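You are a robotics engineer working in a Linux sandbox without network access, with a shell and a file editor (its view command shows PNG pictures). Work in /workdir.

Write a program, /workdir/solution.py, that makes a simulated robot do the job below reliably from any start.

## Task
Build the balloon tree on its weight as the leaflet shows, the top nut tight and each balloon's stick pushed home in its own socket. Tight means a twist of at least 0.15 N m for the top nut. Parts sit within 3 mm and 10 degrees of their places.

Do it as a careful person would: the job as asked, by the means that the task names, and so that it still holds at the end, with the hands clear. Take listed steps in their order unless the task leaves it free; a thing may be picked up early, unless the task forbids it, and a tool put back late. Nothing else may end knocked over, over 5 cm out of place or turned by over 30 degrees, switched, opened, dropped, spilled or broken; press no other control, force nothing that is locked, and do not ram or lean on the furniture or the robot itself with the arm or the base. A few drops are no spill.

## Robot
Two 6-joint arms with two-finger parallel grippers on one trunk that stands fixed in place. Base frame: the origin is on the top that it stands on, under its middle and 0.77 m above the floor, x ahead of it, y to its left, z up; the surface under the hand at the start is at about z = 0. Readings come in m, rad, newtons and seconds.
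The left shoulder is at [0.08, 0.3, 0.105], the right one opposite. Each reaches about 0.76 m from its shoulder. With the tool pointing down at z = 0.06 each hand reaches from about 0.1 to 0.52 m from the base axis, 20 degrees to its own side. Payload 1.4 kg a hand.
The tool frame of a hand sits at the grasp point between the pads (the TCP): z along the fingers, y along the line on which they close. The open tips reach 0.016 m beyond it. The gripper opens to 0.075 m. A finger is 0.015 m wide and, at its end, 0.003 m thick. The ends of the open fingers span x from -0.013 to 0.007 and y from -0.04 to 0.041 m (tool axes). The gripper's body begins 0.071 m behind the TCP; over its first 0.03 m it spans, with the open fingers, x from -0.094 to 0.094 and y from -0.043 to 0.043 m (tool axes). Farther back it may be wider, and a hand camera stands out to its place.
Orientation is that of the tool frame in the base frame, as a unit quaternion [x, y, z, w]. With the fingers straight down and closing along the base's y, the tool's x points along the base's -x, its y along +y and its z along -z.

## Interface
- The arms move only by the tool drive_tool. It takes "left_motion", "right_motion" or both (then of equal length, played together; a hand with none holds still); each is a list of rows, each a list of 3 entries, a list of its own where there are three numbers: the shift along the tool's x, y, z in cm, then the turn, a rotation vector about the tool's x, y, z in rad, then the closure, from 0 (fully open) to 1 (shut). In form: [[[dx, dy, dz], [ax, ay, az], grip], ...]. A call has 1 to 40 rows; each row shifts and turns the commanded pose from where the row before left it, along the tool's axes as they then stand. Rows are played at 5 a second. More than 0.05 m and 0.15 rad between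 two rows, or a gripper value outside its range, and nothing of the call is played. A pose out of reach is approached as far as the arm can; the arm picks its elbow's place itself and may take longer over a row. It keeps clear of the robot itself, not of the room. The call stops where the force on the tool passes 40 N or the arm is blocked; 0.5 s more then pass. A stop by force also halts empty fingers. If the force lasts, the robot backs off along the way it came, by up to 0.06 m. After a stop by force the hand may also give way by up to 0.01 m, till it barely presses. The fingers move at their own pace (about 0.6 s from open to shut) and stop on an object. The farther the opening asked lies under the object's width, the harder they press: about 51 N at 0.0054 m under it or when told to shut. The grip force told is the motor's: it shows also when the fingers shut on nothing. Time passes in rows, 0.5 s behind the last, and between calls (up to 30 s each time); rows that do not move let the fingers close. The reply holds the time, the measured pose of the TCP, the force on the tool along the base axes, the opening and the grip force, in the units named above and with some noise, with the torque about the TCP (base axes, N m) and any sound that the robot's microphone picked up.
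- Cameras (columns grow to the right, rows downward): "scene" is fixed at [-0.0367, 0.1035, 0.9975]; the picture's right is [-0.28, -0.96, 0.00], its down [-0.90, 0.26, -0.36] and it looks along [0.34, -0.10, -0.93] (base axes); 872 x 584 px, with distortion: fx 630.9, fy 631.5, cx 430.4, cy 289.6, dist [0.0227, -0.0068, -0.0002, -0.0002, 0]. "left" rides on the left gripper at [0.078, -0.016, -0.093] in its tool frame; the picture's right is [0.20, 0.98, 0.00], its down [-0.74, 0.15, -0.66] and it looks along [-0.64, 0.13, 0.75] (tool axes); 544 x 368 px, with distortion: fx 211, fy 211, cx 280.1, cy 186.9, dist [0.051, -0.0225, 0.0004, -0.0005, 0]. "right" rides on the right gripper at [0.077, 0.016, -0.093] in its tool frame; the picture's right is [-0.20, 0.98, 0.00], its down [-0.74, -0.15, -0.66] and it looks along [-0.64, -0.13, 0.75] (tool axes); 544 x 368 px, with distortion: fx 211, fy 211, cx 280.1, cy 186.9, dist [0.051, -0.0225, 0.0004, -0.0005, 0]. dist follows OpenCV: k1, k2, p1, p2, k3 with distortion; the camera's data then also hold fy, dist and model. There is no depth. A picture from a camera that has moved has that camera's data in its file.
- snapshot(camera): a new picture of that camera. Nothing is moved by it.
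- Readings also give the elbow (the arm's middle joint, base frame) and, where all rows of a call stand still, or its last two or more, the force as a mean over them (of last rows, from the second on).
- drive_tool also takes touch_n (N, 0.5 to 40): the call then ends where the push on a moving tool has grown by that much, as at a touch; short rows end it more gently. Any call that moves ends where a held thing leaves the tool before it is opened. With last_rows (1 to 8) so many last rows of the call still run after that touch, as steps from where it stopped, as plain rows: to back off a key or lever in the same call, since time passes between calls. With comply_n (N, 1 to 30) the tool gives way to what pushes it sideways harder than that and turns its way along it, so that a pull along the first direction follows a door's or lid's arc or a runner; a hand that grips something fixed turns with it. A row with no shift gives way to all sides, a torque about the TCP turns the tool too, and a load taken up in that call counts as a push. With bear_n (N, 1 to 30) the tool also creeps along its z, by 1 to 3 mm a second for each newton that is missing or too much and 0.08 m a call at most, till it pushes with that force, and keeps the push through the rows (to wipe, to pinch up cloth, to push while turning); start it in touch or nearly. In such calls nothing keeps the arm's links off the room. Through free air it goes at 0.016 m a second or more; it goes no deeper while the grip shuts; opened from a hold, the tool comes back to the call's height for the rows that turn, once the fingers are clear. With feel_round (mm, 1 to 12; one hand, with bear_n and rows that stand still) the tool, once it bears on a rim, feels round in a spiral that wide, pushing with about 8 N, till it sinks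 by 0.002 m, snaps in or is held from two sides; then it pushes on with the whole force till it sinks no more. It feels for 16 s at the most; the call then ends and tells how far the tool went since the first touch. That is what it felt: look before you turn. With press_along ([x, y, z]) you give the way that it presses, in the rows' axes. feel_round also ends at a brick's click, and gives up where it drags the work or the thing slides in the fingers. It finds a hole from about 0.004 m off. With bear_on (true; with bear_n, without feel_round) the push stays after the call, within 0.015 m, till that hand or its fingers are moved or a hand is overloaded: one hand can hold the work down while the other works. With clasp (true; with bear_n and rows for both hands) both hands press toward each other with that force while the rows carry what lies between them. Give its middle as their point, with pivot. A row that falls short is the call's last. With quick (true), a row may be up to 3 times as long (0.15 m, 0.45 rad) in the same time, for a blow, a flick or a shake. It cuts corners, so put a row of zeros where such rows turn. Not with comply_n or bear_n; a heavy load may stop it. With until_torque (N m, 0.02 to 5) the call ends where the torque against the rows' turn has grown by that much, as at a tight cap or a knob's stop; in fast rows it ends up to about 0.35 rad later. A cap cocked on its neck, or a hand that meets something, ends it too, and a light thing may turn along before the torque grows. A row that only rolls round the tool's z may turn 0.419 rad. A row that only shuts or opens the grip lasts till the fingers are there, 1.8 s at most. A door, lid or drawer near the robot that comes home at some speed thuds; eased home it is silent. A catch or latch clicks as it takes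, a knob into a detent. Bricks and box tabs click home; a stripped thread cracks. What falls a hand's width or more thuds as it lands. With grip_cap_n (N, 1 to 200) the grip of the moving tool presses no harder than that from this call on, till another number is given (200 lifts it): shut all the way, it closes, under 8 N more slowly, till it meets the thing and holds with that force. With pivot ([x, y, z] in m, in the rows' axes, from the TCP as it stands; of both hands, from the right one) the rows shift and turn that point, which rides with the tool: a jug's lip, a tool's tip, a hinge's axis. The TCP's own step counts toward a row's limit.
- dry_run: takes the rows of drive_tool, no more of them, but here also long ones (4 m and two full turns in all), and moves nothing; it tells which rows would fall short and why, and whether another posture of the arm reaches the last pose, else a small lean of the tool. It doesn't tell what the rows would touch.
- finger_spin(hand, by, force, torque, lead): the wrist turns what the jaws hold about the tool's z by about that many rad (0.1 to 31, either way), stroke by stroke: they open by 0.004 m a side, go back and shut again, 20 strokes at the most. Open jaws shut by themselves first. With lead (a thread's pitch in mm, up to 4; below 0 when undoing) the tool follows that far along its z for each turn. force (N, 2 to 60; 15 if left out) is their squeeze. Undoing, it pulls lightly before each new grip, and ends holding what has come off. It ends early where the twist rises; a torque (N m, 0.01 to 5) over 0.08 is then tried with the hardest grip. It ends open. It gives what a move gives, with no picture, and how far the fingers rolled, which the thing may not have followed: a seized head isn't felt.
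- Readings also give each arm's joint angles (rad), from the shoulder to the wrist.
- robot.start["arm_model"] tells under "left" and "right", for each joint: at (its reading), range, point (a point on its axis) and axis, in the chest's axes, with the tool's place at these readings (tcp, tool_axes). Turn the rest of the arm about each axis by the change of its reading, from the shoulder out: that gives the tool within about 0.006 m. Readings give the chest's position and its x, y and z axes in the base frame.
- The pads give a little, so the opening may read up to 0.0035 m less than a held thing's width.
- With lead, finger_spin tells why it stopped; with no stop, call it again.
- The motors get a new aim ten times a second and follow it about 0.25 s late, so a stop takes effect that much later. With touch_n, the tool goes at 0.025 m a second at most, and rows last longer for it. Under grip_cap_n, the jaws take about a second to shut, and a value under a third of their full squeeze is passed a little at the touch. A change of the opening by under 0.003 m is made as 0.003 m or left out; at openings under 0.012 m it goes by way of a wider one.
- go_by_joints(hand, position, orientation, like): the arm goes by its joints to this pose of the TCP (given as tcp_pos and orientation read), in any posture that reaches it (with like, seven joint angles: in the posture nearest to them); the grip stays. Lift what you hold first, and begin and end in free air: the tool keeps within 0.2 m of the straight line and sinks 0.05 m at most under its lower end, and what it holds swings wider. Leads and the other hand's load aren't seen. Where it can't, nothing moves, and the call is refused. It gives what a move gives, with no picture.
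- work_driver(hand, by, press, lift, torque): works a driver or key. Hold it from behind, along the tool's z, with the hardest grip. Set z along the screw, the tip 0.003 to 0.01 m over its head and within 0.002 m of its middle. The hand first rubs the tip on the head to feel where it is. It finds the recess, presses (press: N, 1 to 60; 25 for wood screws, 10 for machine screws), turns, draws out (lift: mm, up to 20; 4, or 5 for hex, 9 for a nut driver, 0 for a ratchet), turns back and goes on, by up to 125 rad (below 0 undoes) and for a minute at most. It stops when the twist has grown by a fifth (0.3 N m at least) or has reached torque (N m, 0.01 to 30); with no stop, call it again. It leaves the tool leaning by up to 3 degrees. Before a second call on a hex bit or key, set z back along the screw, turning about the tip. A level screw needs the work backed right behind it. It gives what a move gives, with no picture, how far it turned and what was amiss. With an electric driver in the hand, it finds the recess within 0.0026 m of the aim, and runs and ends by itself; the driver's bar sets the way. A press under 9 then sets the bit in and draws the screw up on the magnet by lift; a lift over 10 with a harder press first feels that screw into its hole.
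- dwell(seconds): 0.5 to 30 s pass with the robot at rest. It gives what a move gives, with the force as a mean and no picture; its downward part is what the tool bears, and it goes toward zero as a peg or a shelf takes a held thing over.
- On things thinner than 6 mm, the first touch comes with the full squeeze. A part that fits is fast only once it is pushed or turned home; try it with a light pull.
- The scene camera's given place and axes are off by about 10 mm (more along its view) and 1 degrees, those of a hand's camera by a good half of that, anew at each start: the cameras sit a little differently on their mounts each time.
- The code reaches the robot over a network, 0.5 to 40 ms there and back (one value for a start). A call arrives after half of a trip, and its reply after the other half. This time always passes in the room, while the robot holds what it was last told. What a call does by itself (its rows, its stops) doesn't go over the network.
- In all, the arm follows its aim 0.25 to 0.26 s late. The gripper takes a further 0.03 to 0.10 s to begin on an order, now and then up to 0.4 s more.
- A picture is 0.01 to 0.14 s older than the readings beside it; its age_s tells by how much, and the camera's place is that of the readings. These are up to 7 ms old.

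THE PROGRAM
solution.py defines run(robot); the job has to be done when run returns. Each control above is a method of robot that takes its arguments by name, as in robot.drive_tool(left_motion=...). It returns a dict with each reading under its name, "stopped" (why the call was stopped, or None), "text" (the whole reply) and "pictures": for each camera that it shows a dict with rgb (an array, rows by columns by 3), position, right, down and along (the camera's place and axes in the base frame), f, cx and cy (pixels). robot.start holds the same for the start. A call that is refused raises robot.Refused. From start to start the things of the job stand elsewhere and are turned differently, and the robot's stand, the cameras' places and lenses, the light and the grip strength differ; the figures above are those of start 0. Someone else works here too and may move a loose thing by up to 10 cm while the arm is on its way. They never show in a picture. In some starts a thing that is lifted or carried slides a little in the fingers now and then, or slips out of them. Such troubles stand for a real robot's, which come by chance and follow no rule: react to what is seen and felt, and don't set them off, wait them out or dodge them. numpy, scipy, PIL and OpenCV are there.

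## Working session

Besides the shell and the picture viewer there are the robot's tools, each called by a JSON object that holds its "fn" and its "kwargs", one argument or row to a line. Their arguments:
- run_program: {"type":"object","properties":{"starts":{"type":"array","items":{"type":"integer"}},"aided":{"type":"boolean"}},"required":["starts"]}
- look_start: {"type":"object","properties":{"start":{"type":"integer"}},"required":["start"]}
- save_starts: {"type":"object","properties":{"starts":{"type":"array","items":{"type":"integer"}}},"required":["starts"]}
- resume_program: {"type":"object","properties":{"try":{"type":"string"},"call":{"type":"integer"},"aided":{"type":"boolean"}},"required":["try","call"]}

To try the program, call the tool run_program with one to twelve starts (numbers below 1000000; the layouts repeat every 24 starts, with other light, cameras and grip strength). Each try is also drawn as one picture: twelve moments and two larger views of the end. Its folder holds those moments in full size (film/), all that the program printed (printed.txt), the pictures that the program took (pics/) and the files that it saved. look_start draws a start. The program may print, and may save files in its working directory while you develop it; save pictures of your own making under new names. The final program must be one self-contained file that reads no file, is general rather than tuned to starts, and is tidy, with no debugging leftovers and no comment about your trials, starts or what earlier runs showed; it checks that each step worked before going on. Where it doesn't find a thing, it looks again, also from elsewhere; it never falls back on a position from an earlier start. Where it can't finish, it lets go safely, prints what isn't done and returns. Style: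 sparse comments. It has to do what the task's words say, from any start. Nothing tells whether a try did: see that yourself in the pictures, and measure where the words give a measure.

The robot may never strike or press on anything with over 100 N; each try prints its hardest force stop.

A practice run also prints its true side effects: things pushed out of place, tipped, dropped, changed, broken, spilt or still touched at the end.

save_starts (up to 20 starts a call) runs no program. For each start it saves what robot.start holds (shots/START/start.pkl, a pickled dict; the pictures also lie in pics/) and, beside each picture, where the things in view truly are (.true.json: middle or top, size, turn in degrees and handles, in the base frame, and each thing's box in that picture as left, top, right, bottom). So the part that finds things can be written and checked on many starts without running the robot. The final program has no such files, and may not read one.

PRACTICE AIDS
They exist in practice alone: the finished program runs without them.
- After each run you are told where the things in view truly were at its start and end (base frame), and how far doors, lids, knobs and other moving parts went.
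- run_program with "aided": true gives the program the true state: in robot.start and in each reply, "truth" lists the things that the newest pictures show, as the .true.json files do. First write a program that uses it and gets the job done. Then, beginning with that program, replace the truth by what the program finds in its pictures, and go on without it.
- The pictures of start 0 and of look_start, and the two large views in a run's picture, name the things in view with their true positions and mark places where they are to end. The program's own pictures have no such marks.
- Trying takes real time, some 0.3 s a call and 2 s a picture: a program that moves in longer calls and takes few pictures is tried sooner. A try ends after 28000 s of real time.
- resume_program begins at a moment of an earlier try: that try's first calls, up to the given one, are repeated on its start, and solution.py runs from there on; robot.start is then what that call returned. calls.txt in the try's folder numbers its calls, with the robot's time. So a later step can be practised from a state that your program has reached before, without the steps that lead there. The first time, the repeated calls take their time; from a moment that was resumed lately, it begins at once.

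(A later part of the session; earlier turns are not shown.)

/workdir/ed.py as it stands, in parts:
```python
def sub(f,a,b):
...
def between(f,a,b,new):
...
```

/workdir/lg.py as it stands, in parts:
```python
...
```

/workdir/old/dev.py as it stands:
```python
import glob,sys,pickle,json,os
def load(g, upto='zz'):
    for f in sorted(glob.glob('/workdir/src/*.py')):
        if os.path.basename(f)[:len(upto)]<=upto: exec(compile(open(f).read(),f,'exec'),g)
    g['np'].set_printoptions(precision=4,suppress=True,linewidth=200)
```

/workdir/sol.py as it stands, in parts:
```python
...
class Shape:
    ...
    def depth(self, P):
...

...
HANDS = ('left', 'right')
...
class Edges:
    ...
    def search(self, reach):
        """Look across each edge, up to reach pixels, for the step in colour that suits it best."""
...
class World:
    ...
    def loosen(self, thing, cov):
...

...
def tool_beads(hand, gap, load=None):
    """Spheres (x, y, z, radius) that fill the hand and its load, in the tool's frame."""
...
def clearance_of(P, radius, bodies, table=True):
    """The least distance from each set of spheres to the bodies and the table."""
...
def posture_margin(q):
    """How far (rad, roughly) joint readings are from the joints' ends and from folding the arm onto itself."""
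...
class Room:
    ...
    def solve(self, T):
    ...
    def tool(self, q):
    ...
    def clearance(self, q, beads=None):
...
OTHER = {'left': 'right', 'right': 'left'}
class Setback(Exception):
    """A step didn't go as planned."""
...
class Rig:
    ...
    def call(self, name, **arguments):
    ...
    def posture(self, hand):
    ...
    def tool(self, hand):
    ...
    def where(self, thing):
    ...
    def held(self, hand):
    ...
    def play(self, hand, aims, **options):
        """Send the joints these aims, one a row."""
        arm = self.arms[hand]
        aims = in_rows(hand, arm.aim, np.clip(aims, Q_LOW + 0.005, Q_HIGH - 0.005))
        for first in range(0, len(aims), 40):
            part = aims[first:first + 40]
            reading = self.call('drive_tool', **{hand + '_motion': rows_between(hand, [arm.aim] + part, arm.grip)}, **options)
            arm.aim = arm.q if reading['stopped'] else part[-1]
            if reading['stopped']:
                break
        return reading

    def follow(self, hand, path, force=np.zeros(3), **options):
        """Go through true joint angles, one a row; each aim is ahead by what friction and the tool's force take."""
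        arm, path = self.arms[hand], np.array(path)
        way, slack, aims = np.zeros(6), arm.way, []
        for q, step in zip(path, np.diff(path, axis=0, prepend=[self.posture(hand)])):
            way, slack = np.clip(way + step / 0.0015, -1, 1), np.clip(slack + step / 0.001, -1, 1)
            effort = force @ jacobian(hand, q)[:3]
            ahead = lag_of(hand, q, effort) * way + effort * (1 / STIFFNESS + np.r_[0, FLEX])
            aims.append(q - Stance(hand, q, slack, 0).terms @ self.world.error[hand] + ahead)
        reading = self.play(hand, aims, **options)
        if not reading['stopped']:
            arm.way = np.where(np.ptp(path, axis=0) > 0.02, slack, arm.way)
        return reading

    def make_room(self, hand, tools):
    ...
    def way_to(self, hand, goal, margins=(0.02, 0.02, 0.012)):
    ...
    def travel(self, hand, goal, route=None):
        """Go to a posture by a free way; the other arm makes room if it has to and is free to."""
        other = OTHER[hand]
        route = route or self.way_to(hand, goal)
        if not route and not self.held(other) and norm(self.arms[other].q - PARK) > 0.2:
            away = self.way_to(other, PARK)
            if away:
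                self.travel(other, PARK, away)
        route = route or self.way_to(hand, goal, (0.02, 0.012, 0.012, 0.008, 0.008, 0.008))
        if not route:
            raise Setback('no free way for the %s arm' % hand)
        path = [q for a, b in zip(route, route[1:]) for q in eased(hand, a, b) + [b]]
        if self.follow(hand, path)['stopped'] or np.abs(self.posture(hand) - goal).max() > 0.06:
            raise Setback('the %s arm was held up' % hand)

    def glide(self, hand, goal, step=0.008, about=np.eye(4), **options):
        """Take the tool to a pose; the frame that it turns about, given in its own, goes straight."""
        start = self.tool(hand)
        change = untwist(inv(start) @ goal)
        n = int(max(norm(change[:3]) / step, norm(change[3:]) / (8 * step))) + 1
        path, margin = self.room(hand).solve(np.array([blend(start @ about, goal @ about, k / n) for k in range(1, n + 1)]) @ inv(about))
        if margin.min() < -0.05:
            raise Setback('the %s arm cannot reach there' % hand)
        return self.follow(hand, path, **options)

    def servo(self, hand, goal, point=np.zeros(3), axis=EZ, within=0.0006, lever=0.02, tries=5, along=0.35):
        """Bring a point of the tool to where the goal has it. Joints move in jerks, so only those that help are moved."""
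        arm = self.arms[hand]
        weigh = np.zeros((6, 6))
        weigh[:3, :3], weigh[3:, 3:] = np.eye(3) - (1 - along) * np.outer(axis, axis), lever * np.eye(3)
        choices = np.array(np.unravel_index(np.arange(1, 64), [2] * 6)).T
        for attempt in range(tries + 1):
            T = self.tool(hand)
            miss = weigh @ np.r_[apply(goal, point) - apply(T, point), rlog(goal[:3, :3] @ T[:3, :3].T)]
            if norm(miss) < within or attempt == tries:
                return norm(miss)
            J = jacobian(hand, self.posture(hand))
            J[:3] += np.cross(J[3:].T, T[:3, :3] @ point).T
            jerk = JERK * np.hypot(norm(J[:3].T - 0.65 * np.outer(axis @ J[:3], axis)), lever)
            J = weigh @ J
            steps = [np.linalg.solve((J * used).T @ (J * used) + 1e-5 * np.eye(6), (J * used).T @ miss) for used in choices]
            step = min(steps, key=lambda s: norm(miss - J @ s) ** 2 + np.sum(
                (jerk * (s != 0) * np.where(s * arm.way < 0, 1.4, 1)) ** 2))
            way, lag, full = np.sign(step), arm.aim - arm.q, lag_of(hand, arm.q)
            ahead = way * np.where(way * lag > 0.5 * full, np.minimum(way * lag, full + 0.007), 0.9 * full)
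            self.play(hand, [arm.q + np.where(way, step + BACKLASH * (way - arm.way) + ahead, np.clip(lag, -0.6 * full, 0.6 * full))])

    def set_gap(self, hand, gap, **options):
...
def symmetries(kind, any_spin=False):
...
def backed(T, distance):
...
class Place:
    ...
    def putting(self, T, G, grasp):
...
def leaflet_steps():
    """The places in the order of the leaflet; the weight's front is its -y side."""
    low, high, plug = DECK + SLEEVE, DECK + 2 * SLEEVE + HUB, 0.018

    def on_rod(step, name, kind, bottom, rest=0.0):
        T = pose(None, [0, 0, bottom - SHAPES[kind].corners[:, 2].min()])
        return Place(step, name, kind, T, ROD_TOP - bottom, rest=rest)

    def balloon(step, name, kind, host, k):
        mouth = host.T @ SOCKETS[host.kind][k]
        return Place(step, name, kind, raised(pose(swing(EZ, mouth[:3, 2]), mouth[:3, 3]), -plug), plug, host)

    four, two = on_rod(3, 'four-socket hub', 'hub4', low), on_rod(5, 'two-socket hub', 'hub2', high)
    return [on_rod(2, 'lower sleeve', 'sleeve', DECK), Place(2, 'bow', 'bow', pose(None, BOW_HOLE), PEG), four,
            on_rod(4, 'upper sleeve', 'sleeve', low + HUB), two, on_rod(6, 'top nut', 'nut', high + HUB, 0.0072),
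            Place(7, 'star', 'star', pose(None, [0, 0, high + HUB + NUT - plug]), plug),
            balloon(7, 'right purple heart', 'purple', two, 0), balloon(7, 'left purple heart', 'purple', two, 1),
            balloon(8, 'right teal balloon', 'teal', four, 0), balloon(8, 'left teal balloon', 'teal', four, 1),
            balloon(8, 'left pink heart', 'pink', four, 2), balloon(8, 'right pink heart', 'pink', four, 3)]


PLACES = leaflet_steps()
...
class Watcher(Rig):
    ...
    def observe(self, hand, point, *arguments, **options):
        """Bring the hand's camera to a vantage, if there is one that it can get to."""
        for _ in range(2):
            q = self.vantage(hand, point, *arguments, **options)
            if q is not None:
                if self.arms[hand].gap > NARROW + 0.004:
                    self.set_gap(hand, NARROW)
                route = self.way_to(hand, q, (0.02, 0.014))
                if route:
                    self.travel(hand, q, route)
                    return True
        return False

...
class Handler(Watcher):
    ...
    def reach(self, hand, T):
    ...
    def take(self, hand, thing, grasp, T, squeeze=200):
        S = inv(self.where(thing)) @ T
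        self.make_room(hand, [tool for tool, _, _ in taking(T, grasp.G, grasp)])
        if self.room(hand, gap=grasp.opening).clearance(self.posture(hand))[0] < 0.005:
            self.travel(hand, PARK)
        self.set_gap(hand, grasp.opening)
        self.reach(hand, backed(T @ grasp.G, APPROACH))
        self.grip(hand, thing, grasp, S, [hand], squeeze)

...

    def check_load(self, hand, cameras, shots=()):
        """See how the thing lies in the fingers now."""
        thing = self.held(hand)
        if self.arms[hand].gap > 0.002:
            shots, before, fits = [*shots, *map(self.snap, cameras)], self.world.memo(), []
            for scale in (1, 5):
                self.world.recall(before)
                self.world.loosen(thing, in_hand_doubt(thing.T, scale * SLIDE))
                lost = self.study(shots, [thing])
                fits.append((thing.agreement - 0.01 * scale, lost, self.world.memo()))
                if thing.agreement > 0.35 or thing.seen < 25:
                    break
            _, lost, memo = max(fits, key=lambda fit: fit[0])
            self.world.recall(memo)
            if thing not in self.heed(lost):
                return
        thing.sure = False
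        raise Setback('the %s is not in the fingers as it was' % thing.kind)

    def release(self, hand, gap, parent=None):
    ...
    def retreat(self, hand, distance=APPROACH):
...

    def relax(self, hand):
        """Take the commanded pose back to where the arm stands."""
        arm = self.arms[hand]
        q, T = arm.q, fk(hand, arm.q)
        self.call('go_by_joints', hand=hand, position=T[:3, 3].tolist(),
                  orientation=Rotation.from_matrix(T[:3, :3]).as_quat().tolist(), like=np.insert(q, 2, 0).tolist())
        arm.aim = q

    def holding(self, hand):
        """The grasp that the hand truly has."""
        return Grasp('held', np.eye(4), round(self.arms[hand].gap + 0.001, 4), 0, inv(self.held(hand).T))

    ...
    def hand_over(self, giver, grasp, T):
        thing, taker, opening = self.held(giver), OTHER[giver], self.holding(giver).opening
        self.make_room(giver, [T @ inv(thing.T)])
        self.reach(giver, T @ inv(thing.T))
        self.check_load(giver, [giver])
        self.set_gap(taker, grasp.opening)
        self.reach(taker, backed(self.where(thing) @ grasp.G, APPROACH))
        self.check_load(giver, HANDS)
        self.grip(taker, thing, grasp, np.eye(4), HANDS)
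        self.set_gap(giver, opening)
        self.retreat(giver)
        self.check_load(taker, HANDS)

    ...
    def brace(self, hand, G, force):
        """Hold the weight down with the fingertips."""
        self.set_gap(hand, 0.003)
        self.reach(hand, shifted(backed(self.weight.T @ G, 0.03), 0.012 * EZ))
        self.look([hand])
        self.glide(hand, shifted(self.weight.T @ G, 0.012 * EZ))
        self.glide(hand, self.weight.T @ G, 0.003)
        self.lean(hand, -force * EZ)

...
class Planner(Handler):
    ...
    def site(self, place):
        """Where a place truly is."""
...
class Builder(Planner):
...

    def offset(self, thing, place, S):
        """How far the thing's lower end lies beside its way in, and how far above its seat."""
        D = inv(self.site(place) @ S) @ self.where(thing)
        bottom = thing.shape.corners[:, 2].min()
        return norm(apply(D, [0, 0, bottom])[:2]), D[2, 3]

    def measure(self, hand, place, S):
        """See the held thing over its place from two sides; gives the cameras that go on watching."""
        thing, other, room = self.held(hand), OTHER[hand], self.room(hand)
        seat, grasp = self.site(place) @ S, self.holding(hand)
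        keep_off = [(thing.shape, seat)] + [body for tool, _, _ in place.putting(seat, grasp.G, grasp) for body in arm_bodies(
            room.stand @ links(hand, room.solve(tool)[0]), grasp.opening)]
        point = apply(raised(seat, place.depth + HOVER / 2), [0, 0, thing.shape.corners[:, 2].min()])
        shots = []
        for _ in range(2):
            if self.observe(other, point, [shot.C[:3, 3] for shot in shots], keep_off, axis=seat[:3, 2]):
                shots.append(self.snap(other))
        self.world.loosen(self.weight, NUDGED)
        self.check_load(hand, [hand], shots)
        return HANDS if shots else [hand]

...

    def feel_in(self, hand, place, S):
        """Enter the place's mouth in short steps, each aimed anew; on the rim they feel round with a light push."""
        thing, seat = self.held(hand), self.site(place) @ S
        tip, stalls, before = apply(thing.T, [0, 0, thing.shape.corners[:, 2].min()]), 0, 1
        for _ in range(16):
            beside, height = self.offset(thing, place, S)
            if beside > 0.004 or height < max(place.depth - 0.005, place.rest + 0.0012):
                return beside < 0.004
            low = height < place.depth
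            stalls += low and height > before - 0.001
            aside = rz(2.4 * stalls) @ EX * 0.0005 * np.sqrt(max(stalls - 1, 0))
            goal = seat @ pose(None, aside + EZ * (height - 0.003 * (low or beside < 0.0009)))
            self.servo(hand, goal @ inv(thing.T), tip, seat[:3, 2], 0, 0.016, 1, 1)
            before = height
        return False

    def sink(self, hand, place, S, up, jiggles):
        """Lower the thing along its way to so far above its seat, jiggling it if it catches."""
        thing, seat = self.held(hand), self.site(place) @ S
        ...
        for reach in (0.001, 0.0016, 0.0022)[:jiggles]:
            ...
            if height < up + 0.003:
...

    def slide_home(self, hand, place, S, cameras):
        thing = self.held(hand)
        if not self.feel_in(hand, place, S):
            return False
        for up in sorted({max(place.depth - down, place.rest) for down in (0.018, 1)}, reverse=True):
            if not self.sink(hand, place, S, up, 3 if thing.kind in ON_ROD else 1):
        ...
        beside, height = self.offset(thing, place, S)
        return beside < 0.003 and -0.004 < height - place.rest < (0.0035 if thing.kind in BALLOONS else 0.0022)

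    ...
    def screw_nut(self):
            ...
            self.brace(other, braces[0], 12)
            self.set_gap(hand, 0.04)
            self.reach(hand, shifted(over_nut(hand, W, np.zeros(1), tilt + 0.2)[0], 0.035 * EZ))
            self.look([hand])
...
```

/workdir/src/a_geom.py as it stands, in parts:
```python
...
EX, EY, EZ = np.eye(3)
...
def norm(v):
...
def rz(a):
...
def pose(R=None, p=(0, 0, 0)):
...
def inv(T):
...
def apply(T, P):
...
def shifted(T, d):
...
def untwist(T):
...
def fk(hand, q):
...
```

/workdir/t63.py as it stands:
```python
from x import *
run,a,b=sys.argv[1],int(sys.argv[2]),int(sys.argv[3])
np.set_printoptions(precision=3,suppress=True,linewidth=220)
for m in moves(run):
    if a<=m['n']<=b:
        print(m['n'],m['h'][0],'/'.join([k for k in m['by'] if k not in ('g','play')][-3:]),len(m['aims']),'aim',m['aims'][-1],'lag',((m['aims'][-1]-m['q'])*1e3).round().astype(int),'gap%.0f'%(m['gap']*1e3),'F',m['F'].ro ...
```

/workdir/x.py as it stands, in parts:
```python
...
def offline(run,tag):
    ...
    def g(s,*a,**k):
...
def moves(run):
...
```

```bash
cd /workdir; export OMP_NUM_THREADS=1 OPENBLAS_NUM_THREADS=1; grep -h "feel_in" runs/038_start*/log.txt | awk '{print $2}' | sort | uniq -c; grep -H "feel_in False" runs/038_start*/log.txt | cut -c9-230; cat > t67.py <<'E'
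from x import *
for run,n0,n in (('038_start0',608,668),('038_start8',936,966)):
  for k in (n0,n):
    job=offline(run,k); hand=next(h for h in HANDS if job.held(h)); thing=job.held(hand); g=job.holding(hand)
    place=next(p for p in PLACES if p.name==('right purple heart' if run[-1]=='0' else 'right teal balloon'))
    room=job.room(hand,(OTHER[hand],),laden=False)
    for T in job.site(place)@symmetries(place.kind):
        print(run,k,[ '%.2f/%.1f'%(room.solve(t)[1],1e3*(room.clearance(room.solve(t)[0],tool_beads(hand,gap))[0]-need)) for t,gap,need in place.putting(T,g.G,g)],room.solve(place.putting(T,g.G,g)[0][0])[0].round(2))
E
python t67.py
```

```text
     12 False
    113 True
_start0/log.txt:    feel_in False 0.4,-0.1,2.5 -0.1,-1.5,1.8 -0.0,-0.2,1.8 0.1,0.2,1.9 0.1,-0.4,1.7 0.2,-0.5,1.4 0.6,-0.7,1.3 0.7,-0.5,1.4 0.9,-0.7,1.4 0.9,-0.9,1.6 0.9,-0.8,1.8 0.9,-0.8,1.8 0.8,-0.7,1.9 0.8,-0.6,1.8 0.7,-
_start0/log.txt:    feel_in False -0.1,0.1,2.9 -0.0,-0.1,1.7 0.2,1.9,1.2 0.3,0.6,1.3 0.3,0.1,1.1 0.9,-0.0,0.9 1.2,0.0,1.1 1.1,-0.1,1.1 1.0,-0.1,1.5 0.9,-0.2,1.5 0.8,-0.2,1.0 1.1,-0.5,1.0 1.2,-0.4,1.2 1.2,-0.3,1.5 1.1,-0.2,
_start0/log.txt:    feel_in False 0.2,-0.2,5.0 -1.2,0.3,3.3 -1.6,0.2,3.2 -1.4,0.3,3.2 -1.4,0.3,3.2 -1.5,0.2,3.2 -1.4,0.2,3.1 0.4,0.2,3.2 -1.2,-1.0,3.0 -0.4,-1.1,3.1 -0.0,-0.7,3.0 -2.0,-0.9,2.7 -0.3,-1.2,2.9 0.0,-0.7,2.9 -1
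_start2/log.txt:    feel_in False -0.0,-0.5,2.9 -0.1,-1.6,1.8 0.2,-1.5,2.2 0.7,-1.5,2.5 0.5,-0.5,2.2 0.1,-1.2,1.8 0.2,-1.5,1.9 0.3,-1.3,2.0 0.5,-1.1,2.2 0.8,-1.2,2.4 0.6,-1.0,2.2 0.5,-0.9,2.1 0.6,-0.9,2.1 0.6,-1.0,2.0 0.8,
_start2/log.txt:    feel_in False -0.3,-0.2,2.1 -0.1,-0.1,1.9 -0.3,-0.7,1.7 -0.6,-1.1,1.6 -0.2,-1.3,1.9 0.3,-1.6,2.4 0.7,-1.2,2.6 0.9,-1.2,2.6 0.5,-0.9,2.2 0.8,-0.9,2.3 0.6,-0.6,2.1 -0.0,-0.8,1.9 -0.0,-1.3,1.7 0.4,-0.8,2.0
_start4/log.txt:    feel_in False 0.3,-0.7,3.2 0.9,-2.0,2.0 0.9,-1.4,2.1 1.0,-0.3,1.9 1.0,-0.1,1.9 1.0,-0.1,1.9 1.0,-0.1,1.9 1.0,-0.1,1.9 0.9,-0.1,1.9 0.9,-0.1,1.9 0.9,-0.1,1.9 0.9,-0.1,1.9 0.9,-0.1,1.9 0.9,-0.0,1.9 0.8,-0
_start4/log.txt:    feel_in False -5.2,0.4,2.6 gap4.3 F[-2 -1 -3] #748 t1114
_start4/log.txt:    feel_in False -0.1,0.3,3.0 1.2,0.7,0.8 -0.9,0.0,-0.7 -1.1,-0.2,-1.0 -0.9,-0.1,-0.9 -0.9,0.0,-0.9 -0.9,0.0,-0.9 -1.0,0.0,-1.1 -1.1,0.0,-1.1 -1.2,0.1,-1.1 -1.2,-0.0,-1.0 -1.4,0.2,-1.0 -1.3,0.5,-1.1 -1.3,0
_start8/log.txt:    feel_in False 0.4,0.1,4.7 1.0,1.0,2.6 -1.0,1.4,1.3 0.1,-0.5,1.6 0.7,0.6,1.3 0.8,1.4,0.9 0.9,1.5,1.0 1.0,0.8,1.2 0.9,0.6,1.1 0.8,0.4,1.1 0.9,0.5,1.1 0.7,0.6,1.1 0.7,0.6,1.1 0.6,0.4,1.2 0.7,0.5,0.9 1.6,1.
_start8/log.txt:    feel_in False 0.1,0.5,2.3 0.1,-0.1,0.4 -0.3,-0.4,-0.1 -1.3,-0.1,-0.6 -2.0,-0.1,-0.7 -1.8,-0.1,-0.5 -1.9,-0.4,-0.5 -1.4,3.0,-0.2 -0.9,4.6,-0.5 gap4.1 F[ 1 -2  0] #959 t1448
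_start8/log.txt:    feel_in False -0.2,-0.4,6.6 -0.8,0.6,5.0 -0.9,0.8,4.1 -0.4,0.5,4.5 1.6,2.0,3.2 1.8,1.8,2.4 -1.8,-0.0,3.6 -0.6,0.1,3.6 1.2,2.2,1.8 1.1,1.2,1.8 -0.3,-0.8,3.1 -1.0,0.4,1.6 0.8,1.1,1.2 1.2,0.3,1.5 0.5,-0.3,
_start8/log.txt:    feel_in False 0.1,0.4,5.5 1.0,2.5,3.0 0.4,1.8,2.4 0.4,1.6,2.1 0.3,1.2,2.0 0.2,0.7,2.1 1.4,2.2,0.9 1.3,2.3,0.8 1.3,2.2,0.7 1.1,2.0,0.6 1.2,1.9,0.6 1.2,1.9,0.6 1.2,2.0,0.6 1.2,2.0,0.6 1.2,2.0,0.6 1.2,2.0,
038_start0 608 ['0.31/35.8', '0.29/42.3', '0.23/44.0', '0.16/46.8'] [1.06 0.19 1.42 1.23 2.28 1.05]
038_start0 608 ['-1.00/14.4', '-1.00/15.5', '-1.00/16.6', '-1.00/2.7'] [0.54 1.49 0.24 3.4  0.92 2.9 ]
038_start0 668 ['0.14/41.7', '0.12/47.0', '0.05/44.0', '-0.01/47.0'] [1.05 0.29 1.27 1.4  2.26 1.15]
038_start0 668 ['-1.00/15.5', '-1.00/14.7', '-1.00/14.0', '-1.00/8.9'] [0.52 1.46 0.24 3.37 0.85 2.96]
038_start8 936 ['-1.00/-62.5', '-1.00/-57.8', '-1.00/-47.6', '-1.00/-70.9'] [ 0.67  1.74  0.24 -3.09  1.34  2.34]
038_start8 936 ['0.38/2.1', '0.41/5.0', '0.46/2.3', '0.39/3.0'] [ 0.84 -0.33  2.46  0.15  1.69  0.88]
038_start8 966 ['-1.00/-69.0', '-1.00/-64.2', '-1.00/-53.9', '-1.00/-77.4'] [ 0.65  1.76  0.24 -3.08  1.3   2.36]
038_start8 966 ['0.44/1.6', '0.46/2.0', '0.52/-5.3', '0.46/-0.6'] [ 0.86 -0.32  2.4   0.26  1.72  0.93]
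```

```bash
cd /workdir; python - <<'E'
import glob,re,collections
import numpy as np
A=collections.defaultdict(list)
for f in sorted(glob.glob('runs/038_start*/log.txt')):
    for l in open(f):
        m=re.search(r'slide_home (\w+) <(.*?)>.*-> True rel\[(.*?)\] gap([\d.]+)',l)
        if m:
            k=[w for w in m.group(2).split() if w not in('left','right')][0]+('/body' if float(m.group(4))>25 else '')
            A[k].append(float(m.group(3).split()[2]))
for k,v in A.items(): print(k,len(v),np.round(np.mean(v),1),sorted(v))
E
grep -h "feel_in" runs/038_start*/log.txt | grep -v "gap20\|gap12\|gap2[3-7]\|gap3[78]" | sed 's/F\[.*//; s/ *feel_in //' | cut -c1-200 | awk 'NF>9' | head -30
```

```text
lower 9 -0.1 [-0.5, -0.3, -0.2, -0.0, 0.0, -0.0, 0.1, 0.1, 0.2]
bow/body 9 -0.0 [-1.3, -0.5, -0.5, -0.5, -0.4, -0.2, 0.9, 1.1, 1.2]
four-socket 9 0.1 [-0.1, -0.0, 0.0, 0.0, 0.2, 0.2, 0.2, 0.3, 0.3]
upper 9 -0.2 [-0.8, -0.3, -0.2, -0.1, -0.1, -0.1, -0.1, -0.0, 0.2]
two-socket/body 5 -0.8 [-1.0, -0.9, -0.7, -0.7, -0.6]
top/body 2 7.4 [7.3, 7.4]
purple 12 1.1 [0.1, 0.2, 0.3, 1.0, 1.0, 1.1, 1.2, 1.2, 1.4, 1.5, 1.8, 2.1]
star 7 0.3 [-0.5, 0.1, 0.2, 0.2, 0.4, 0.6, 1.2]
pink/body 12 1.4 [0.7, 0.9, 1.0, 1.2, 1.3, 1.4, 1.4, 1.5, 1.6, 1.7, 1.7, 2.0]
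two-socket 4 -0.8 [-0.9, -0.8, -0.8, -0.7]
top 7 7.5 [7.1, 7.4, 7.4, 7.5, 7.6, 7.6, 7.7]
pink 3 1.6 [1.1, 1.8, 1.8]
teal/body 10 1.2 [0.8, 0.8, 0.9, 0.9, 1.1, 1.2, 1.4, 1.5, 1.5, 1.7]
purple/body 6 1.3 [0.3, 1.1, 1.1, 1.3, 1.7, 2.3]
star/body 2 -0.0 [-0.6, 0.5]
teal 2 1.0 [0.8, 1.1]
False 0.4,-0.1,2.5 -0.1,-1.5,1.8 -0.0,-0.2,1.8 0.1,0.2,1.9 0.1,-0.4,1.7 0.2,-0.5,1.4 0.6,-0.7,1.3 0.7,-0.5,1.4 0.9,-0.7,1.4 0.9,-0.9,1.6 0.9,-0.8,1.8 0.9,-0.8,1.8 0.8,-0.7,1.9 0.8,-0.6,1.8 0.7,-0.5,1.
False -0.1,0.1,2.9 -0.0,-0.1,1.7 0.2,1.9,1.2 0.3,0.6,1.3 0.3,0.1,1.1 0.9,-0.0,0.9 1.2,0.0,1.1 1.1,-0.1,1.1 1.0,-0.1,1.5 0.9,-0.2,1.5 0.8,-0.2,1.0 1.1,-0.5,1.0 1.2,-0.4,1.2 1.2,-0.3,1.5 1.1,-0.2,1.7 1.
False 0.2,-0.2,5.0 -1.2,0.3,3.3 -1.6,0.2,3.2 -1.4,0.3,3.2 -1.4,0.3,3.2 -1.5,0.2,3.2 -1.4,0.2,3.1 0.4,0.2,3.2 -1.2,-1.0,3.0 -0.4,-1.1,3.1 -0.0,-0.7,3.0 -2.0,-0.9,2.7 -0.3,-1.2,2.9 0.0,-0.7,2.9 -1.7,-1.
False -0.0,-0.5,2.9 -0.1,-1.6,1.8 0.2,-1.5,2.2 0.7,-1.5,2.5 0.5,-0.5,2.2 0.1,-1.2,1.8 0.2,-1.5,1.9 0.3,-1.3,2.0 0.5,-1.1,2.2 0.8,-1.2,2.4 0.6,-1.0,2.2 0.5,-0.9,2.1 0.6,-0.9,2.1 0.6,-1.0,2.0 0.8,-1.1,2
False -0.3,-0.2,2.1 -0.1,-0.1,1.9 -0.3,-0.7,1.7 -0.6,-1.1,1.6 -0.2,-1.3,1.9 0.3,-1.6,2.4 0.7,-1.2,2.6 0.9,-1.2,2.6 0.5,-0.9,2.2 0.8,-0.9,2.3 0.6,-0.6,2.1 -0.0,-0.8,1.9 -0.0,-1.3,1.7 0.4,-0.8,2.0 0.6,-
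True -0.2,-0.4,3.1 0.5,0.1,3.3 -1.0,-2.4,1.9 -1.0,-2.5,1.9 -0.1,-1.6,2.3 0.4,-1.4,2.5 0.9,-1.7,2.6 -0.2,-0.3,1.8 -0.3,-0.2,0.5 0.2,-0.4,-0.4 -0.8,-1.2,-1.1 -0.6,-0.8,-4.9 -0.9,-0.3,-5.8 gap30.7 
True 0.3,0.1,3.0 0.0,-0.2,-0.3 -0.4,-0.6,-2.1 0.4,-0.6,-2.4 0.3,-0.7,-2.5 -0.0,-1.0,-2.6 -0.2,-1.0,-2.6 -0.3,-1.0,-2.6 -0.6,-0.9,-2.7 -0.3,-0.7,-2.9 -0.5,-0.7,-2.8 -0.3,-0.7,-3.0 -0.8,0.0,-7.9 gap4.8 
True -0.5,-0.3,5.1 -0.7,-1.3,3.2 0.8,0.7,1.9 0.5,1.0,1.9 0.2,-0.1,2.0 0.1,0.1,-0.3 0.3,0.1,-3.4 0.2,0.4,-5.3 gap30.7 
True -0.2,0.2,7.2 -0.2,0.8,2.7 -0.4,1.5,0.5 -0.3,1.2,0.7 -0.2,0.7,0.6 -0.2,0.9,0.6 -0.2,0.5,0.7 -0.2,-0.2,0.6 -0.1,-0.1,-0.5 -0.0,-0.3,-1.0 0.1,-0.7,-6.2 gap36.7 
False 0.3,-0.7,3.2 0.9,-2.0,2.0 0.9,-1.4,2.1 1.0,-0.3,1.9 1.0,-0.1,1.9 1.0,-0.1,1.9 1.0,-0.1,1.9 1.0,-0.1,1.9 0.9,-0.1,1.9 0.9,-0.1,1.9 0.9,-0.1,1.9 0.9,-0.1,1.9 0.9,-0.1,1.9 0.9,-0.0,1.9 0.8,-0.1,1.9
True 0.4,-0.9,2.1 0.3,-0.7,2.1 -0.1,-2.7,1.0 0.0,-1.8,1.0 -0.0,-0.5,1.0 0.1,-1.9,0.7 0.3,-1.3,0.3 0.5,-0.7,0.3 0.4,-1.2,-0.7 1.0,0.1,-4.3 0.4,-0.5,-8.0 gap31.0 
True 0.1,0.4,3.5 1.0,0.1,2.5 0.5,0.4,2.5 0.3,0.5,2.2 0.6,0.2,1.1 0.6,-0.1,-0.8 -0.4,-0.4,-3.4 -0.4,-0.1,-5.4 gap4.7 
True -2.3,0.4,3.0 -2.2,0.4,3.0 -2.0,0.8,3.1 0.7,0.9,5.0 -2.9,0.6,5.5 -2.8,1.1,7.5 -2.3,1.5,3.9 -1.5,1.8,5.8 -3.9,1.0,10.0 -2.5,1.8,4.4 -2.4,0.5,0.7 -2.3,0.1,-1.0 -1.2,-0.2,-4.4 -0.5,0.2,-5.0 gap4.3 
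False -0.1,0.3,3.0 1.2,0.7,0.8 -0.9,0.0,-0.7 -1.1,-0.2,-1.0 -0.9,-0.1,-0.9 -0.9,0.0,-0.9 -0.9,0.0,-0.9 -1.0,0.0,-1.1 -1.1,0.0,-1.1 -1.2,0.1,-1.1 -1.2,-0.0,-1.0 -1.4,0.2,-1.0 -1.3,0.5,-1.1 -1.3,0.4,-1.
True -0.0,-0.6,3.9 -0.1,0.9,3.7 -0.7,1.2,4.6 -0.8,-0.5,4.0 -0.2,0.1,3.8 -1.3,-1.4,0.1 -0.2,0.4,-0.9 -0.4,-0.3,-5.7 gap4.7 
True 0.2,0.1,5.6 -2.3,1.6,3.1 -2.3,-1.5,2.8 1.4,-1.2,2.4 2.1,-0.5,2.0 1.9,-0.6,1.9 1.1,-0.8,1.2 -0.2,0.0,0.2 -0.5,0.2,-2.0 -0.3,0.3,-5.6 gap31.0 
True -0.3,-0.2,2.3 0.6,-0.1,-1.1 0.3,-0.3,-1.4 0.2,-0.5,-1.7 -0.1,-1.1,-1.7 -0.2,-1.5,-1.5 0.1,-1.1,-1.3 0.3,-1.0,-1.6 0.1,-0.7,-1.2 -0.3,-1.0,-3.6 -0.5,-1.4,-6.2 gap4.6 
True -0.5,0.5,4.7 0.1,-0.4,1.3 0.3,1.9,0.9 0.7,1.5,1.0 0.7,0.2,0.9 0.9,0.5,0.7 0.9,0.4,0.6 1.0,0.3,0.7 0.8,0.2,0.5 0.8,0.4,0.4 1.5,1.0,-0.2 3.1,-0.4,-5.2 gap30.6 
False 0.4,0.1,4.7 1.0,1.0,2.6 -1.0,1.4,1.3 0.1,-0.5,1.6 0.7,0.6,1.3 0.8,1.4,0.9 0.9,1.5,1.0 1.0,0.8,1.2 0.9,0.6,1.1 0.8,0.4,1.1 0.9,0.5,1.1 0.7,0.6,1.1 0.7,0.6,1.1 0.6,0.4,1.2 0.7,0.5,0.9 1.6,1.2,0.1 
True 0.4,0.3,5.2 -0.7,1.9,2.5 -0.6,1.0,2.0 -0.5,0.0,2.0 -0.3,1.8,1.0 -0.1,0.9,0.4 0.6,-0.3,-0.5 -0.2,0.8,-3.0 -0.0,0.6,-7.1 gap30.6 
False 0.1,0.5,2.3 0.1,-0.1,0.4 -0.3,-0.4,-0.1 -1.3,-0.1,-0.6 -2.0,-0.1,-0.7 -1.8,-0.1,-0.5 -1.9,-0.4,-0.5 -1.4,3.0,-0.2 -0.9,4.6,-0.5 gap4.1 
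False -0.2,-0.4,6.6 -0.8,0.6,5.0 -0.9,0.8,4.1 -0.4,0.5,4.5 1.6,2.0,3.2 1.8,1.8,2.4 -1.8,-0.0,3.6 -0.6,0.1,3.6 1.2,2.2,1.8 1.1,1.2,1.8 -0.3,-0.8,3.1 -1.0,0.4,1.6 0.8,1.1,1.2 1.2,0.3,1.5 0.5,-0.3,2.3 0.
False 0.1,0.4,5.5 1.0,2.5,3.0 0.4,1.8,2.4 0.4,1.6,2.1 0.3,1.2,2.0 0.2,0.7,2.1 1.4,2.2,0.9 1.3,2.3,0.8 1.3,2.2,0.7 1.1,2.0,0.6 1.2,1.9,0.6 1.2,1.9,0.6 1.2,2.0,0.6 1.2,2.0,0.6 1.2,2.0,0.6 1.2,2.0,0.6 ga
True 0.6,-0.1,6.2 -0.2,0.8,4.3 0.5,1.7,0.9 0.6,1.1,1.1 0.7,1.0,1.0 0.6,0.8,0.9 0.6,0.7,0.8 0.6,0.7,0.9 0.5,-0.3,-0.9 -0.2,-1.1,-3.5 -0.3,-0.9,-7.0 gap30.6 
True -0.1,-0.1,3.0 0.3,-0.9,2.8 0.2,-0.4,2.6 0.3,-0.7,2.2 0.1,-0.2,-0.6 0.2,-0.1,-1.7 0.2,-0.0,-2.1 0.5,0.2,-2.1 0.4,0.1,-2.2 0.6,0.4,-2.5 0.2,0.1,-5.2 gap36.7 
```

```bash
cd /workdir; sed -n 20,153p src/c_models.py | grep -n "" | sed -n '1,12p;24,134p' | cut -d: -f2- | cut -c1-170
```

```text
    for x in np.linspace(-0.2, 0.2, 9):
        s.probe([[x, -0.0965 + 0.568 * z, z] for z in (0.006, 0.02, 0.06)], -EY, 'white')
        s.probe([[x, -0.105, 0], [x, -0.125, 0]], EZ, 'wood')
    s.probe(brick((-0.24, -0.222, 0.222, 0.24), (-0.09, -0.07), [0]), EZ, 'wood')
    return s.done(1)


DECK, SHOULDER, ROD_TOP = 0.035, 0.116, 0.1276
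BOW_HOLE = np.array([0, -0.048, DECK])


def weight_shape():


SLEEVE, HUB, NUT = 0.0233, 0.0177, 0.034


def sleeve_shape():
    s = Shape(0.002).solid(drum(0.011, -SLEEVE / 2, 0.011, SLEEVE / 2), 'gold', probes=24)
    for turn in (0, PI):
        s.outline(circle(0.0075, SLEEVE / 2), EZ, 'gold', at=pose(rx(turn)))
    return s.done(0)


def socket_poses(azimuths, tilt, radius, z):
    return [pose(rz(np.radians(a))) @ pose(ry(np.radians(tilt)), [radius, 0, z]) for a in azimuths]


SOCKETS = {'hub4': socket_poses((45, 135, 225, 315), 50, 0.03175, 0.0216),
           'hub2': socket_poses((0, 180), 32, 0.0314, 0.0208)}


def hub_shape(sockets):
    s = Shape(0.002).solid(drum(0.014, 0, 0.014, HUB), 'white')
    s.outline(square(0.00515, HUB), EZ, 'white')
    s.outline(square(0.00515, 0), EZ, 'white', at=pose(rx(PI)))
    for at in sockets:
        s.solid(drum(0.0071, -0.021, 0.0071, 0, 16), 'white', at=at, probes=10)
        s.outline(circle(0.0033, 0, 12), EZ, 'white', at=at)
    return s.done(len(sockets))


def nut_shape():
    s = Shape(0.002).solid(drum(0.0127, -NUT / 2, 0.0127, NUT / 2), 'rose', 2e-4, probes=24)
    s.outline(circle(0.0032, NUT / 2, 12), EZ, 'rose')
    return s.outline(circle(0.0042, NUT / 2, 12), EZ, 'rose', at=pose(rx(PI))).done(0)


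PEG = 0.0125


def bow_shape():
    s = Shape(0.002).solid(np.vstack([square(0.014, 0), square(0.014, 0.0015)]), 'white', probes=0)
    s.probe(square(0.0115, 0), -EZ, 'white')
    s.solid(drum(0.003, -PEG, 0.003, 0.001, 12), 'white', probes=0).probe([[0, 0, -0.011], [0, 0, -0.006]], -EZ, 'white')
    rings = ((0.015, 0.002), (0.02, 0.005), (0.019, 0.01), (0.0145, 0.019), (0.0065, 0.026))
    return s.solid(np.vstack([circle(r, z, 16) for r, z in rings]), 'red', 15e-4, False, probes=30).done(4)


HEART = np.array([[0, 69], [13, 80], [36, 103], [40.5, 112], [41, 124], [34, 133], [21, 138.5], [7, 134], [0, 122]]) / 1000
BELLY = {'pink': 0.108, 'purple': 0.108, 'teal': 0.105, 'star': 0.093}
STICK = 0.0525


def inflated(seam, apex):
    rings = [np.insert(apex + (np.array(seam) - apex) * np.cos(a), 1, 0.016 * np.sin(a), axis=1)
             for a in np.radians([0, 30, -30, 60, -60, 85, -85])]
    return np.vstack(rings)


def balloon_shape(kind):
    s = Shape(0.002)
    s.solid(np.vstack([circle(0.0018, 0, 12), drum(0.003, 0.001, 0.003, STICK + 0.001, 12)]), 'white', 1e-4, False, probes=0)
    s.solid(np.vstack([circle(0.003, STICK, 12), drum(0.008, 0.061, 0.008, 0.07, 12)]), 'white', 3e-4, False, probes=0)
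    s.probe(brick([0], [0], np.linspace(0.024, 0.064, 14)), 0 * EZ, 'white')
    s.step, apex = 0.004, np.array([0, BELLY[kind]])
    if kind == 'teal':
        lobes = [circle(0.04, 0, 20)[:, :2] + apex]
    elif kind == 'star':
        a = np.arange(10) * PI / 5
        rim = np.c_[np.sin(a), np.cos(a)] * np.tile([0.0415, 0.0258], 5)[:, None] + apex
        lobes = [[rim[k - 1], rim[k], rim[k + 1], apex] for k in range(0, 10, 2)]
    else:
        lobes = [HEART, HEART * [-1, 1]]
    for seam in lobes:
        s.solid(inflated(seam, apex), 'gold' if kind == 'star' else kind, 1e-3, False, probes=40 // len(lobes))
    return s.done(2)


def finger_shape():
    """The finger on the tool's +y side, with its pad in the plane y = 0."""
    cuts = [np.array([[xp, 0, z], [xp, yp, z], [xm, 0, z], [xm, ym, z]]) / 1000 for z, xp, yp, xm, ym in (
        (15, 6, 2.8, -4.4, 2.8), (12, 6.8, 2.8, -7.6, 3), (-3, 6.8, 4.8, -20, 4), (-22, 6.8, 10.5, -33, 5),
        (-46, 6.8, 21, -50, 8), (-63, 13, 24, -80, 12))]
    s = Shape(0.003)
    for k in range(5):
        s.solid(np.vstack(cuts[k:k + 2]), 'grey' if k < 4 else None, 15e-5, False)
    return s.done()


def limb(*solids):
    s = Shape(1)
    for points in solids:
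        s.solid(points)
    return s.done()


def axle(radius, half, centre=(0, 0, 0)):
    return apply(pose(rx(PI / 2), centre), drum(radius, -half, radius, half, 8))


BALLOONS = tuple(BELLY)
SHAPES = {'weight': weight_shape(), 'block': slab_shape(0.115, 0.125, 0.022), 'board': slab_shape(0.085, 0.115, 0.018),
          'leaflet': leaflet_shape(), 'sleeve': sleeve_shape(), 'nut': nut_shape(), 'bow': bow_shape(),
          **{kind: hub_shape(at) for kind, at in SOCKETS.items()}, **{kind: balloon_shape(kind) for kind in BALLOONS}}
FINGER = finger_shape()
PALM = limb(brick((-0.094, 0.012), (-0.048, 0.048), (-0.09, -0.063)))
LINKS = [limb(drum(0.05, -0.105, 0.05, -0.04, 8), axle(0.042, 0.05, (0.02, 0, 0))),
         limb(brick((-0.03, 0.03), (-0.036, 0.036), (0, 0.264)), axle(0.04, 0.048, (0, 0, 0.264))),
         limb(brick((-0.09, 0.03), (-0.048, 0.048), (-0.03, 0.06)), brick((-0.087, -0.033), (-0.03, 0.03), (0.05, 0.245))),
         limb(axle(0.032, 0.036), brick((-0.092, -0.03), (-0.031, 0.031), (0, 0.105))),
         limb(drum(0.032, -0.03, 0.032, 0.04, 8)),
         limb(drum(0.032, -0.13, 0.032, -0.08, 8) - [0.044, 0, 0], brick((-0.02, 0.1), (-0.022, 0.022), (-0.135, -0.09)))]
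```

```bash
cd /workdir; export OMP_NUM_THREADS=1 OPENBLAS_NUM_THREADS=1; sed -n 26,31p runs/038_start4/log.txt | cut -c1-150; python t63.py 038_start4 90 92; python - <<'E'
from x import *
m=[m for m in moves('038_start4') if m['n']==91][0]; print(m['a0'],m['aims'][:3],posture_margin(m['aims'][:3]))
E
python lg.py 038_start5 955 972 2 150; python t63.py 038_start5 960 969; python t63.py 038_start9 944 948
```

```text
== ck #85 t166 cpu 30 wall 192
choose (<lower sleeve> <bow>) (bow sleeve sleeve) ((False 0 14) (False 0.001 40)) -> (<lower sleeve> sleeve left body/a48/z4 [ 279 -215   30] None) #8
take left sleeve body/a48/z4 [ 279 -215   30] 200 #86 t166
    look #90 l: sleeve 53/0.43 weight 35/0.28
      #91 drive_tool: None | left hand out of reach, approached as far as the arm can: row 2 (row 2: the arm would meet the robot's body; short by 0.0
    look #92 l: sleeve 52/0.43 weight 30/0.22
91 l grip/take/fetch 3 aim [1.372 0.85  1.04  0.773 2.307 0.987] lag [-25  56   2 -59 -22 -32] gap38 F [-1  0  2]
[1.4189 0.8116 1.0117 0.8566 2.3566 1.0455] [[1.3934 0.8275 1.0452 0.8152 2.3124 1.0061]
 [1.3826 0.8382 1.046  0.7936 2.3098 0.9962]
 [1.3718 0.8496 1.0402 0.7728 2.3071 0.9865]] [0.5452 0.546  0.5402]
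== ck #955 t1451 cpu 115 wall 1871
choose (<right teal balloon> teal left held/a-74/z0 None (stick/a179/z12 [ 381 -170 133])) #955
hand_over left stick/a179/z12 [ 381 -170 133] #955
 load teal moved [ 0.1 0.1 -0.5 0.2 -0.8 0. ] gap4.6 F[ 1 -2 3]
 load teal moved [-0.3 0.1 1. -0.6 -0.7 0.2] gap4.6 F[0 2 2]
 #967 drive_tool: None | the left forearm leant on something, up to 11 N
 #968 drive_tool: None | the left forearm leant on something, up to 10 N
 #969 drive_tool: stopped in row 1 (right hand): the held thing left the tool; the commanded pose is now the measured one | the left forearm leant on 
 !! the fingers did not shut on the teal (in grip) #972
== ck (trouble) #972
recover #972
964 r grip/hand_over/advance 6 aim [-0.136  0.379  1.945  1.156  0.433  1.626] lag [ 50  20  22 -12 -36  11] gap25 F [  0 -11   4]
967 r grip/hand_over/advance 8 aim [-0.     0.487  1.882  1.024  0.357  1.686] lag [ 89  32  -6 -20 -19  13] gap25 F [ -8 -14   3]
968 r hand_over/advance/build 1 aim [0.088 0.626 1.766 1.132 0.293 1.529] lag [110  23 -16  73 -26 -59] gap26 F [ -3 -13  -2]
969 r hand_over/advance/build 1 aim [0.084 0.639 1.725 1.191 0.306 1.486] lag [ 21   7 -24  51 -51 -25] gap21 F [ 0 -2  0]
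944 r put/advance/build 24 aim [-0.827 -0.388  1.641  1.191  1.512 -0.057] lag [ -3 -10  11  19  -7 -12] gap26 F [4 0 5]
945 l put/advance/build 4 aim [0.499 0.507 1.653 1.022 0.432 0.516] lag [ -8 -26  12  10 -23  13] gap5 F [ 8 -2 -1]
946 r put/advance/build 1 aim [-0.827 -0.388  1.641  1.191  1.512 -0.057] lag [ 1 -9 10 18 -1 -7] gap26 F [ 4 -1  5]
947 r measure/put/advance 27 aim [ 1.282 -0.051  1.704  0.937  2.304  1.262] lag [ -9  12  23  54 -17 -35] gap26 F [0 1 4]
```

```bash
cd /workdir; cat ed.py; cat > e1.py <<'E'
from ed import *
# resync
sub('h_arms','''            arm.aim = arm.q if reading['stopped'] else part[-1]
            if reading['stopped']:
                break
        return reading
''','''            arm.aim = arm.q if reading['stopped'] else part[-1]
            if reading['stopped']:
                break
            if 'out of reach' in reading['text']:
                self.relax(hand)
                break
        return reading

    def relax(self, hand):
        """Take the commanded pose back to where the arm stands."""
        arm = self.arms[hand]
        q, T = arm.q, fk(hand, arm.q)
        try:
            self.call('go_by_joints', hand=hand, position=T[:3, 3].tolist(),
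                      orientation=Rotation.from_matrix(T[:3, :3]).as_quat().tolist(), like=np.insert(q, 2, 0).tolist())
            arm.aim = q
        except self.robot.Refused as refusal:
            print('Setback:', refusal)
''')
between('k_job','    def relax(self, hand):','    def holding(self, hand):','')
sub('h_arms','''        if self.follow(hand, path)['stopped'] or np.abs(self.posture(hand) - goal).max() > 0.06:
            raise Setback('the %s arm was held up' % hand)
''','''        stopped = self.follow(hand, path)['stopped']
        miss = untwist(inv(fk(hand, goal)) @ fk(hand, self.posture(hand)))
        if stopped or norm(miss[:3]) > 0.015 or norm(miss[3:]) > 0.08:
            raise Setback('the %s arm was held up' % hand)
''')
sub('h_arms','''        arm = self.arms[hand]
        arm.grip = float(np.clip(1 - gap / WIDE, 0, 1))
        self.play(hand, [arm.aim], **options)
        return arm.gap
''','''        arm = self.arms[hand]
        letting_go, arm.grip = arm.grip == 1 and gap > 0, float(np.clip(1 - gap / WIDE, 0, 1))
        self.play(hand, [arm.aim], **options)
        if letting_go:
            self.relax(hand)
        return arm.gap

    def set_free_gap(self, hand, gap):
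        """Open or narrow the empty fingers, in a posture where they touch nothing by it."""
        before, room, T = self.arms[hand].gap, self.room(hand), self.tool(hand)
        if abs(before - gap) < 0.002:
            return
        B = np.vstack([tool_beads(hand, between)[:2 * len(FINGER_BEADS)] for between in np.linspace(before, gap, 8)])
        if clearance_of(apply(T, B[:, :3]), B[:, 3], room.bodies) < 0.005:
            tools = np.array([shifted(backed(T, back), up * EZ) for up in (0, 0.02, 0.05) for back in (0.02, 0.04, 0.06, 0)])
            q, margin = room.solve(tools)
            q = q[(margin > 0.05) & (clearance_of(apply(tools, B[:, :3]), B[:, 3], room.bodies) > 0.01) & (room.clearance(q) > 0.01)]
            route = len(q) and self.way_to(hand, q[0])
            self.travel(hand, q[0] if route else PARK, route)
        if self.set_gap(hand, gap) > gap + 0.005:
            self.set_gap(hand, before)
            raise Setback('something is between the %s fingers' % hand)
''')
sub('j_watch','''                if self.arms[hand].gap > NARROW + 0.004:
                    self.set_gap(hand, NARROW)
''','''                if self.arms[hand].gap > NARROW + 0.004:
                    self.set_free_gap(hand, NARROW)
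''')
sub('k_job','''        if self.room(hand, gap=grasp.opening).clearance(self.posture(hand))[0] < 0.005:
            self.travel(hand, PARK)
        self.set_gap(hand, grasp.opening)
''','''        self.set_free_gap(hand, grasp.opening)
''')
sub('k_job','self.set_gap(taker, grasp.opening)','self.set_free_gap(taker, grasp.opening)')
sub('k_job','self.set_gap(hand, 0.003)','self.set_free_gap(hand, 0.003)')
sub('m_build','''            self.set_gap(hand, 0.04)
            self.reach(''','''            self.set_free_gap(hand, 0.04)
            self.reach(''')
# drawing a peg out
between('k_job','''        start = self.tool(hand)
        self.glide(hand, shifted(start, LIFT * EZ), 0.005)''','    def check_load(','''        start = self.tool(hand)
        risen = self.draw_out(hand, apply(inv(start), foot), slab.shape.corners[:, 2].max() - foot[2]) if stuck_in else True
        try:
            if risen:
                self.glide(hand, shifted(start, LIFT * EZ), 0.005)
                self.set_gap(hand, 0, grip_cap_n=200)
                if slab:
                    self.world.loosen(slab, 4 * NUDGED)
                self.check_load(hand, [hand])
        finally:
            if not risen or stuck_in and self.arms[hand].gap > 0.002 and (self.tool(hand) - start)[2, 3] < LIFT - 0.01:
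                self.glide(hand, start, 0.004)
                self.release(hand, grasp.opening)
                self.retreat(hand)
                self.world.loosen(slab, 9 * NUDGED)
                thing.sure = slab.sure = False
                raise Setback('the %s is jammed in the %s' % (thing.kind, slab.kind))

    def draw_out(self, hand, foot, depth):
        """Raise the tool in short steps that keep a point of it upright over a hole; true if it gets above the hole's depth."""
        start = self.tool(hand)
        for _ in range(9):
            risen = (apply(self.tool(hand), foot) - apply(start, foot))[2]
            if risen > depth - 0.005:
                return True
            self.servo(hand, shifted(start, (risen + 0.005) * EZ), foot, EZ, 0, 0.04, 1, 1)
        return False

''')
# entering
between('m_build','    def offset(self, thing, place, S):','    def measure(','''    def offset(self, thing, place, S, aside=np.zeros(3)):
        """How far the thing's lower end lies beside its way in, and how far above its seat."""
        D = inv(self.site(place) @ S) @ self.where(thing)
        bottom = thing.shape.corners[:, 2].min()
        return norm((apply(D, [0, 0, bottom]) - aside)[:2]), D[2, 3]

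''')
between('m_build','    def feel_in(self, hand, place, S):','    def sink(','''    def feel_in(self, hand, place, S, mouth):
        """Enter a mouth in short steps. Where they meet its rim, the thing is lifted off and aimed anew, in a widening spiral."""
        thing, seat = self.held(hand), self.site(place) @ S
        tip, aside, misses, rise, before = apply(thing.T, [0, 0, thing.shape.corners[:, 2].min()]), np.zeros(3), 0, 0, 0
        for _ in range(22):
            beside, height = self.offset(thing, place, S, aside)
            if beside > 0.005 or height < max(mouth - 0.006, place.rest + 0.0012):
                return beside < 0.005
            stalled = rise < 0 and before - 0.001 < height < mouth + 0.002
            misses += stalled and beside < 0.0009
            aside = rz(2.4 * misses) @ EX * 0.0005 * np.sqrt(max(misses - 1, 0))
            if stalled and (beside > 0.0009 or misses % 3 == 0):
                rise = 0.002
            else:
                rise = -0.003 if beside < 0.0009 or height < mouth + 0.0005 else 0
            self.servo(hand, seat @ pose(None, aside + EZ * (height + rise)) @ inv(thing.T), tip, seat[:3, 2], 0, 0.016, 1, 1)
            before = height
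        return False

''')
sub('m_build','''        if not self.feel_in(hand, place, S):
            return False
''','''        mouths = (place.depth, place.depth - (ROD_TOP - SHOULDER))[:1 + (thing.kind == 'sleeve')]
        if not all(self.feel_in(hand, place, S, mouth) for mouth in mouths):
            return False
''')
sub('m_build','(0.0035 if thing.kind in BALLOONS else 0.0022)','(0.0025 if thing.kind in BALLOONS else 0.0022)')
sub('i_plan','mouth[:3, 3]), -plug), plug, host)','mouth[:3, 3]), 0.0012 - plug), plug, host)')
E
python e1.py; grep -n "def backed" -B3 -A8 src/*.py | head -20; grep -n "def shifted" -A3 src/a_geom.py; grep -n "Refused\|go_by_joints\|text" simall.sh t5[0-9].py t6[01].py 2>/dev/null | head; cat simall.sh
```

```text
def sub(f,a,b):
    s=open('/workdir/src/'+f).read(); assert s.count(a)==1,(f,a,s.count(a)); open('/workdir/src/'+f,'w').write(s.replace(a,b))
def between(f,a,b,new):
    s=open('/workdir/src/'+f).read(); assert s.count(a)==1,(f,a,s.count(a)); i=s.index(a); j=s.index(b,i+1) if b else len(s); open('/workdir/src/'+f,'w').write(s[:i]+new+s[j:])
src/i_plan.py-62-    return clearance_of(apply(way, B[:, :3]), B[:, 3], [(shape, np.eye(4))], False).min() > 0.002
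src/i_plan.py-63-
src/i_plan.py-64-
src/i_plan.py:65:def backed(T, distance):
src/i_plan.py-66-    return T @ pose(None, [0, 0, -distance])
src/i_plan.py-67-
src/i_plan.py-68-
src/i_plan.py-69-def raised(T, distance):
src/i_plan.py-70-    return T @ pose(None, [0, 0, distance])
src/i_plan.py-71-
src/i_plan.py-72-
src/i_plan.py-73-def ease_of(room, stages, leeway=0.0):
79:def shifted(T, d):
80-    return pose(None, d) @ T
81-
82-
t55.py:12:  import io,contextlib,__main__; __main__.Sim=Sim
t55.py:16:        with contextlib.redirect_stdout(io.StringIO()): j.build()
#!/bin/bash
# simall.sh SEED layouts...
export OMP_NUM_THREADS=1 OPENBLAS_NUM_THREADS=1
S=$1; shift; python -c "import dev"
printf "%s\n" "$@" | xargs -P2 -I{} python sim.py $S {} 2>&1 | sed 's/ sl[LR]//g; s/ the / /g' | cut -c1-${W:-210}Traceback (most recent call last):
  File "/workdir/e1.py", line 3, in <module>
    sub('h_arms','''            arm.aim = arm.q if reading['stopped'] else part[-1]
    ~~~^^^^^^^^^^^^^^^^^^^^^^^^^^^^^^^^^^^^^^^^^^^^^^^^^^^^^^^^^^^^^^^^^^^^^^^^^^^^
                if reading['stopped']:
                ^^^^^^^^^^^^^^^^^^^^^^
    ...<19 lines>...
                print('Setback:', refusal)
                ^^^^^^^^^^^^^^^^^^^^^^^^^^
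    ''')
    ^^^^
  File "/workdir/ed.py", line 2, in sub
    s=open('/workdir/src/'+f).read(); assert s.count(a)==1,(f,a,s.count(a)); open('/workdir/src/'+f,'w').write(s.replace(a,b))
      ~~~~^^^^^^^^^^^^^^^^^^^
FileNotFoundError: [Errno 2] No such file or directory: '/workdir/src/h_arms'
```

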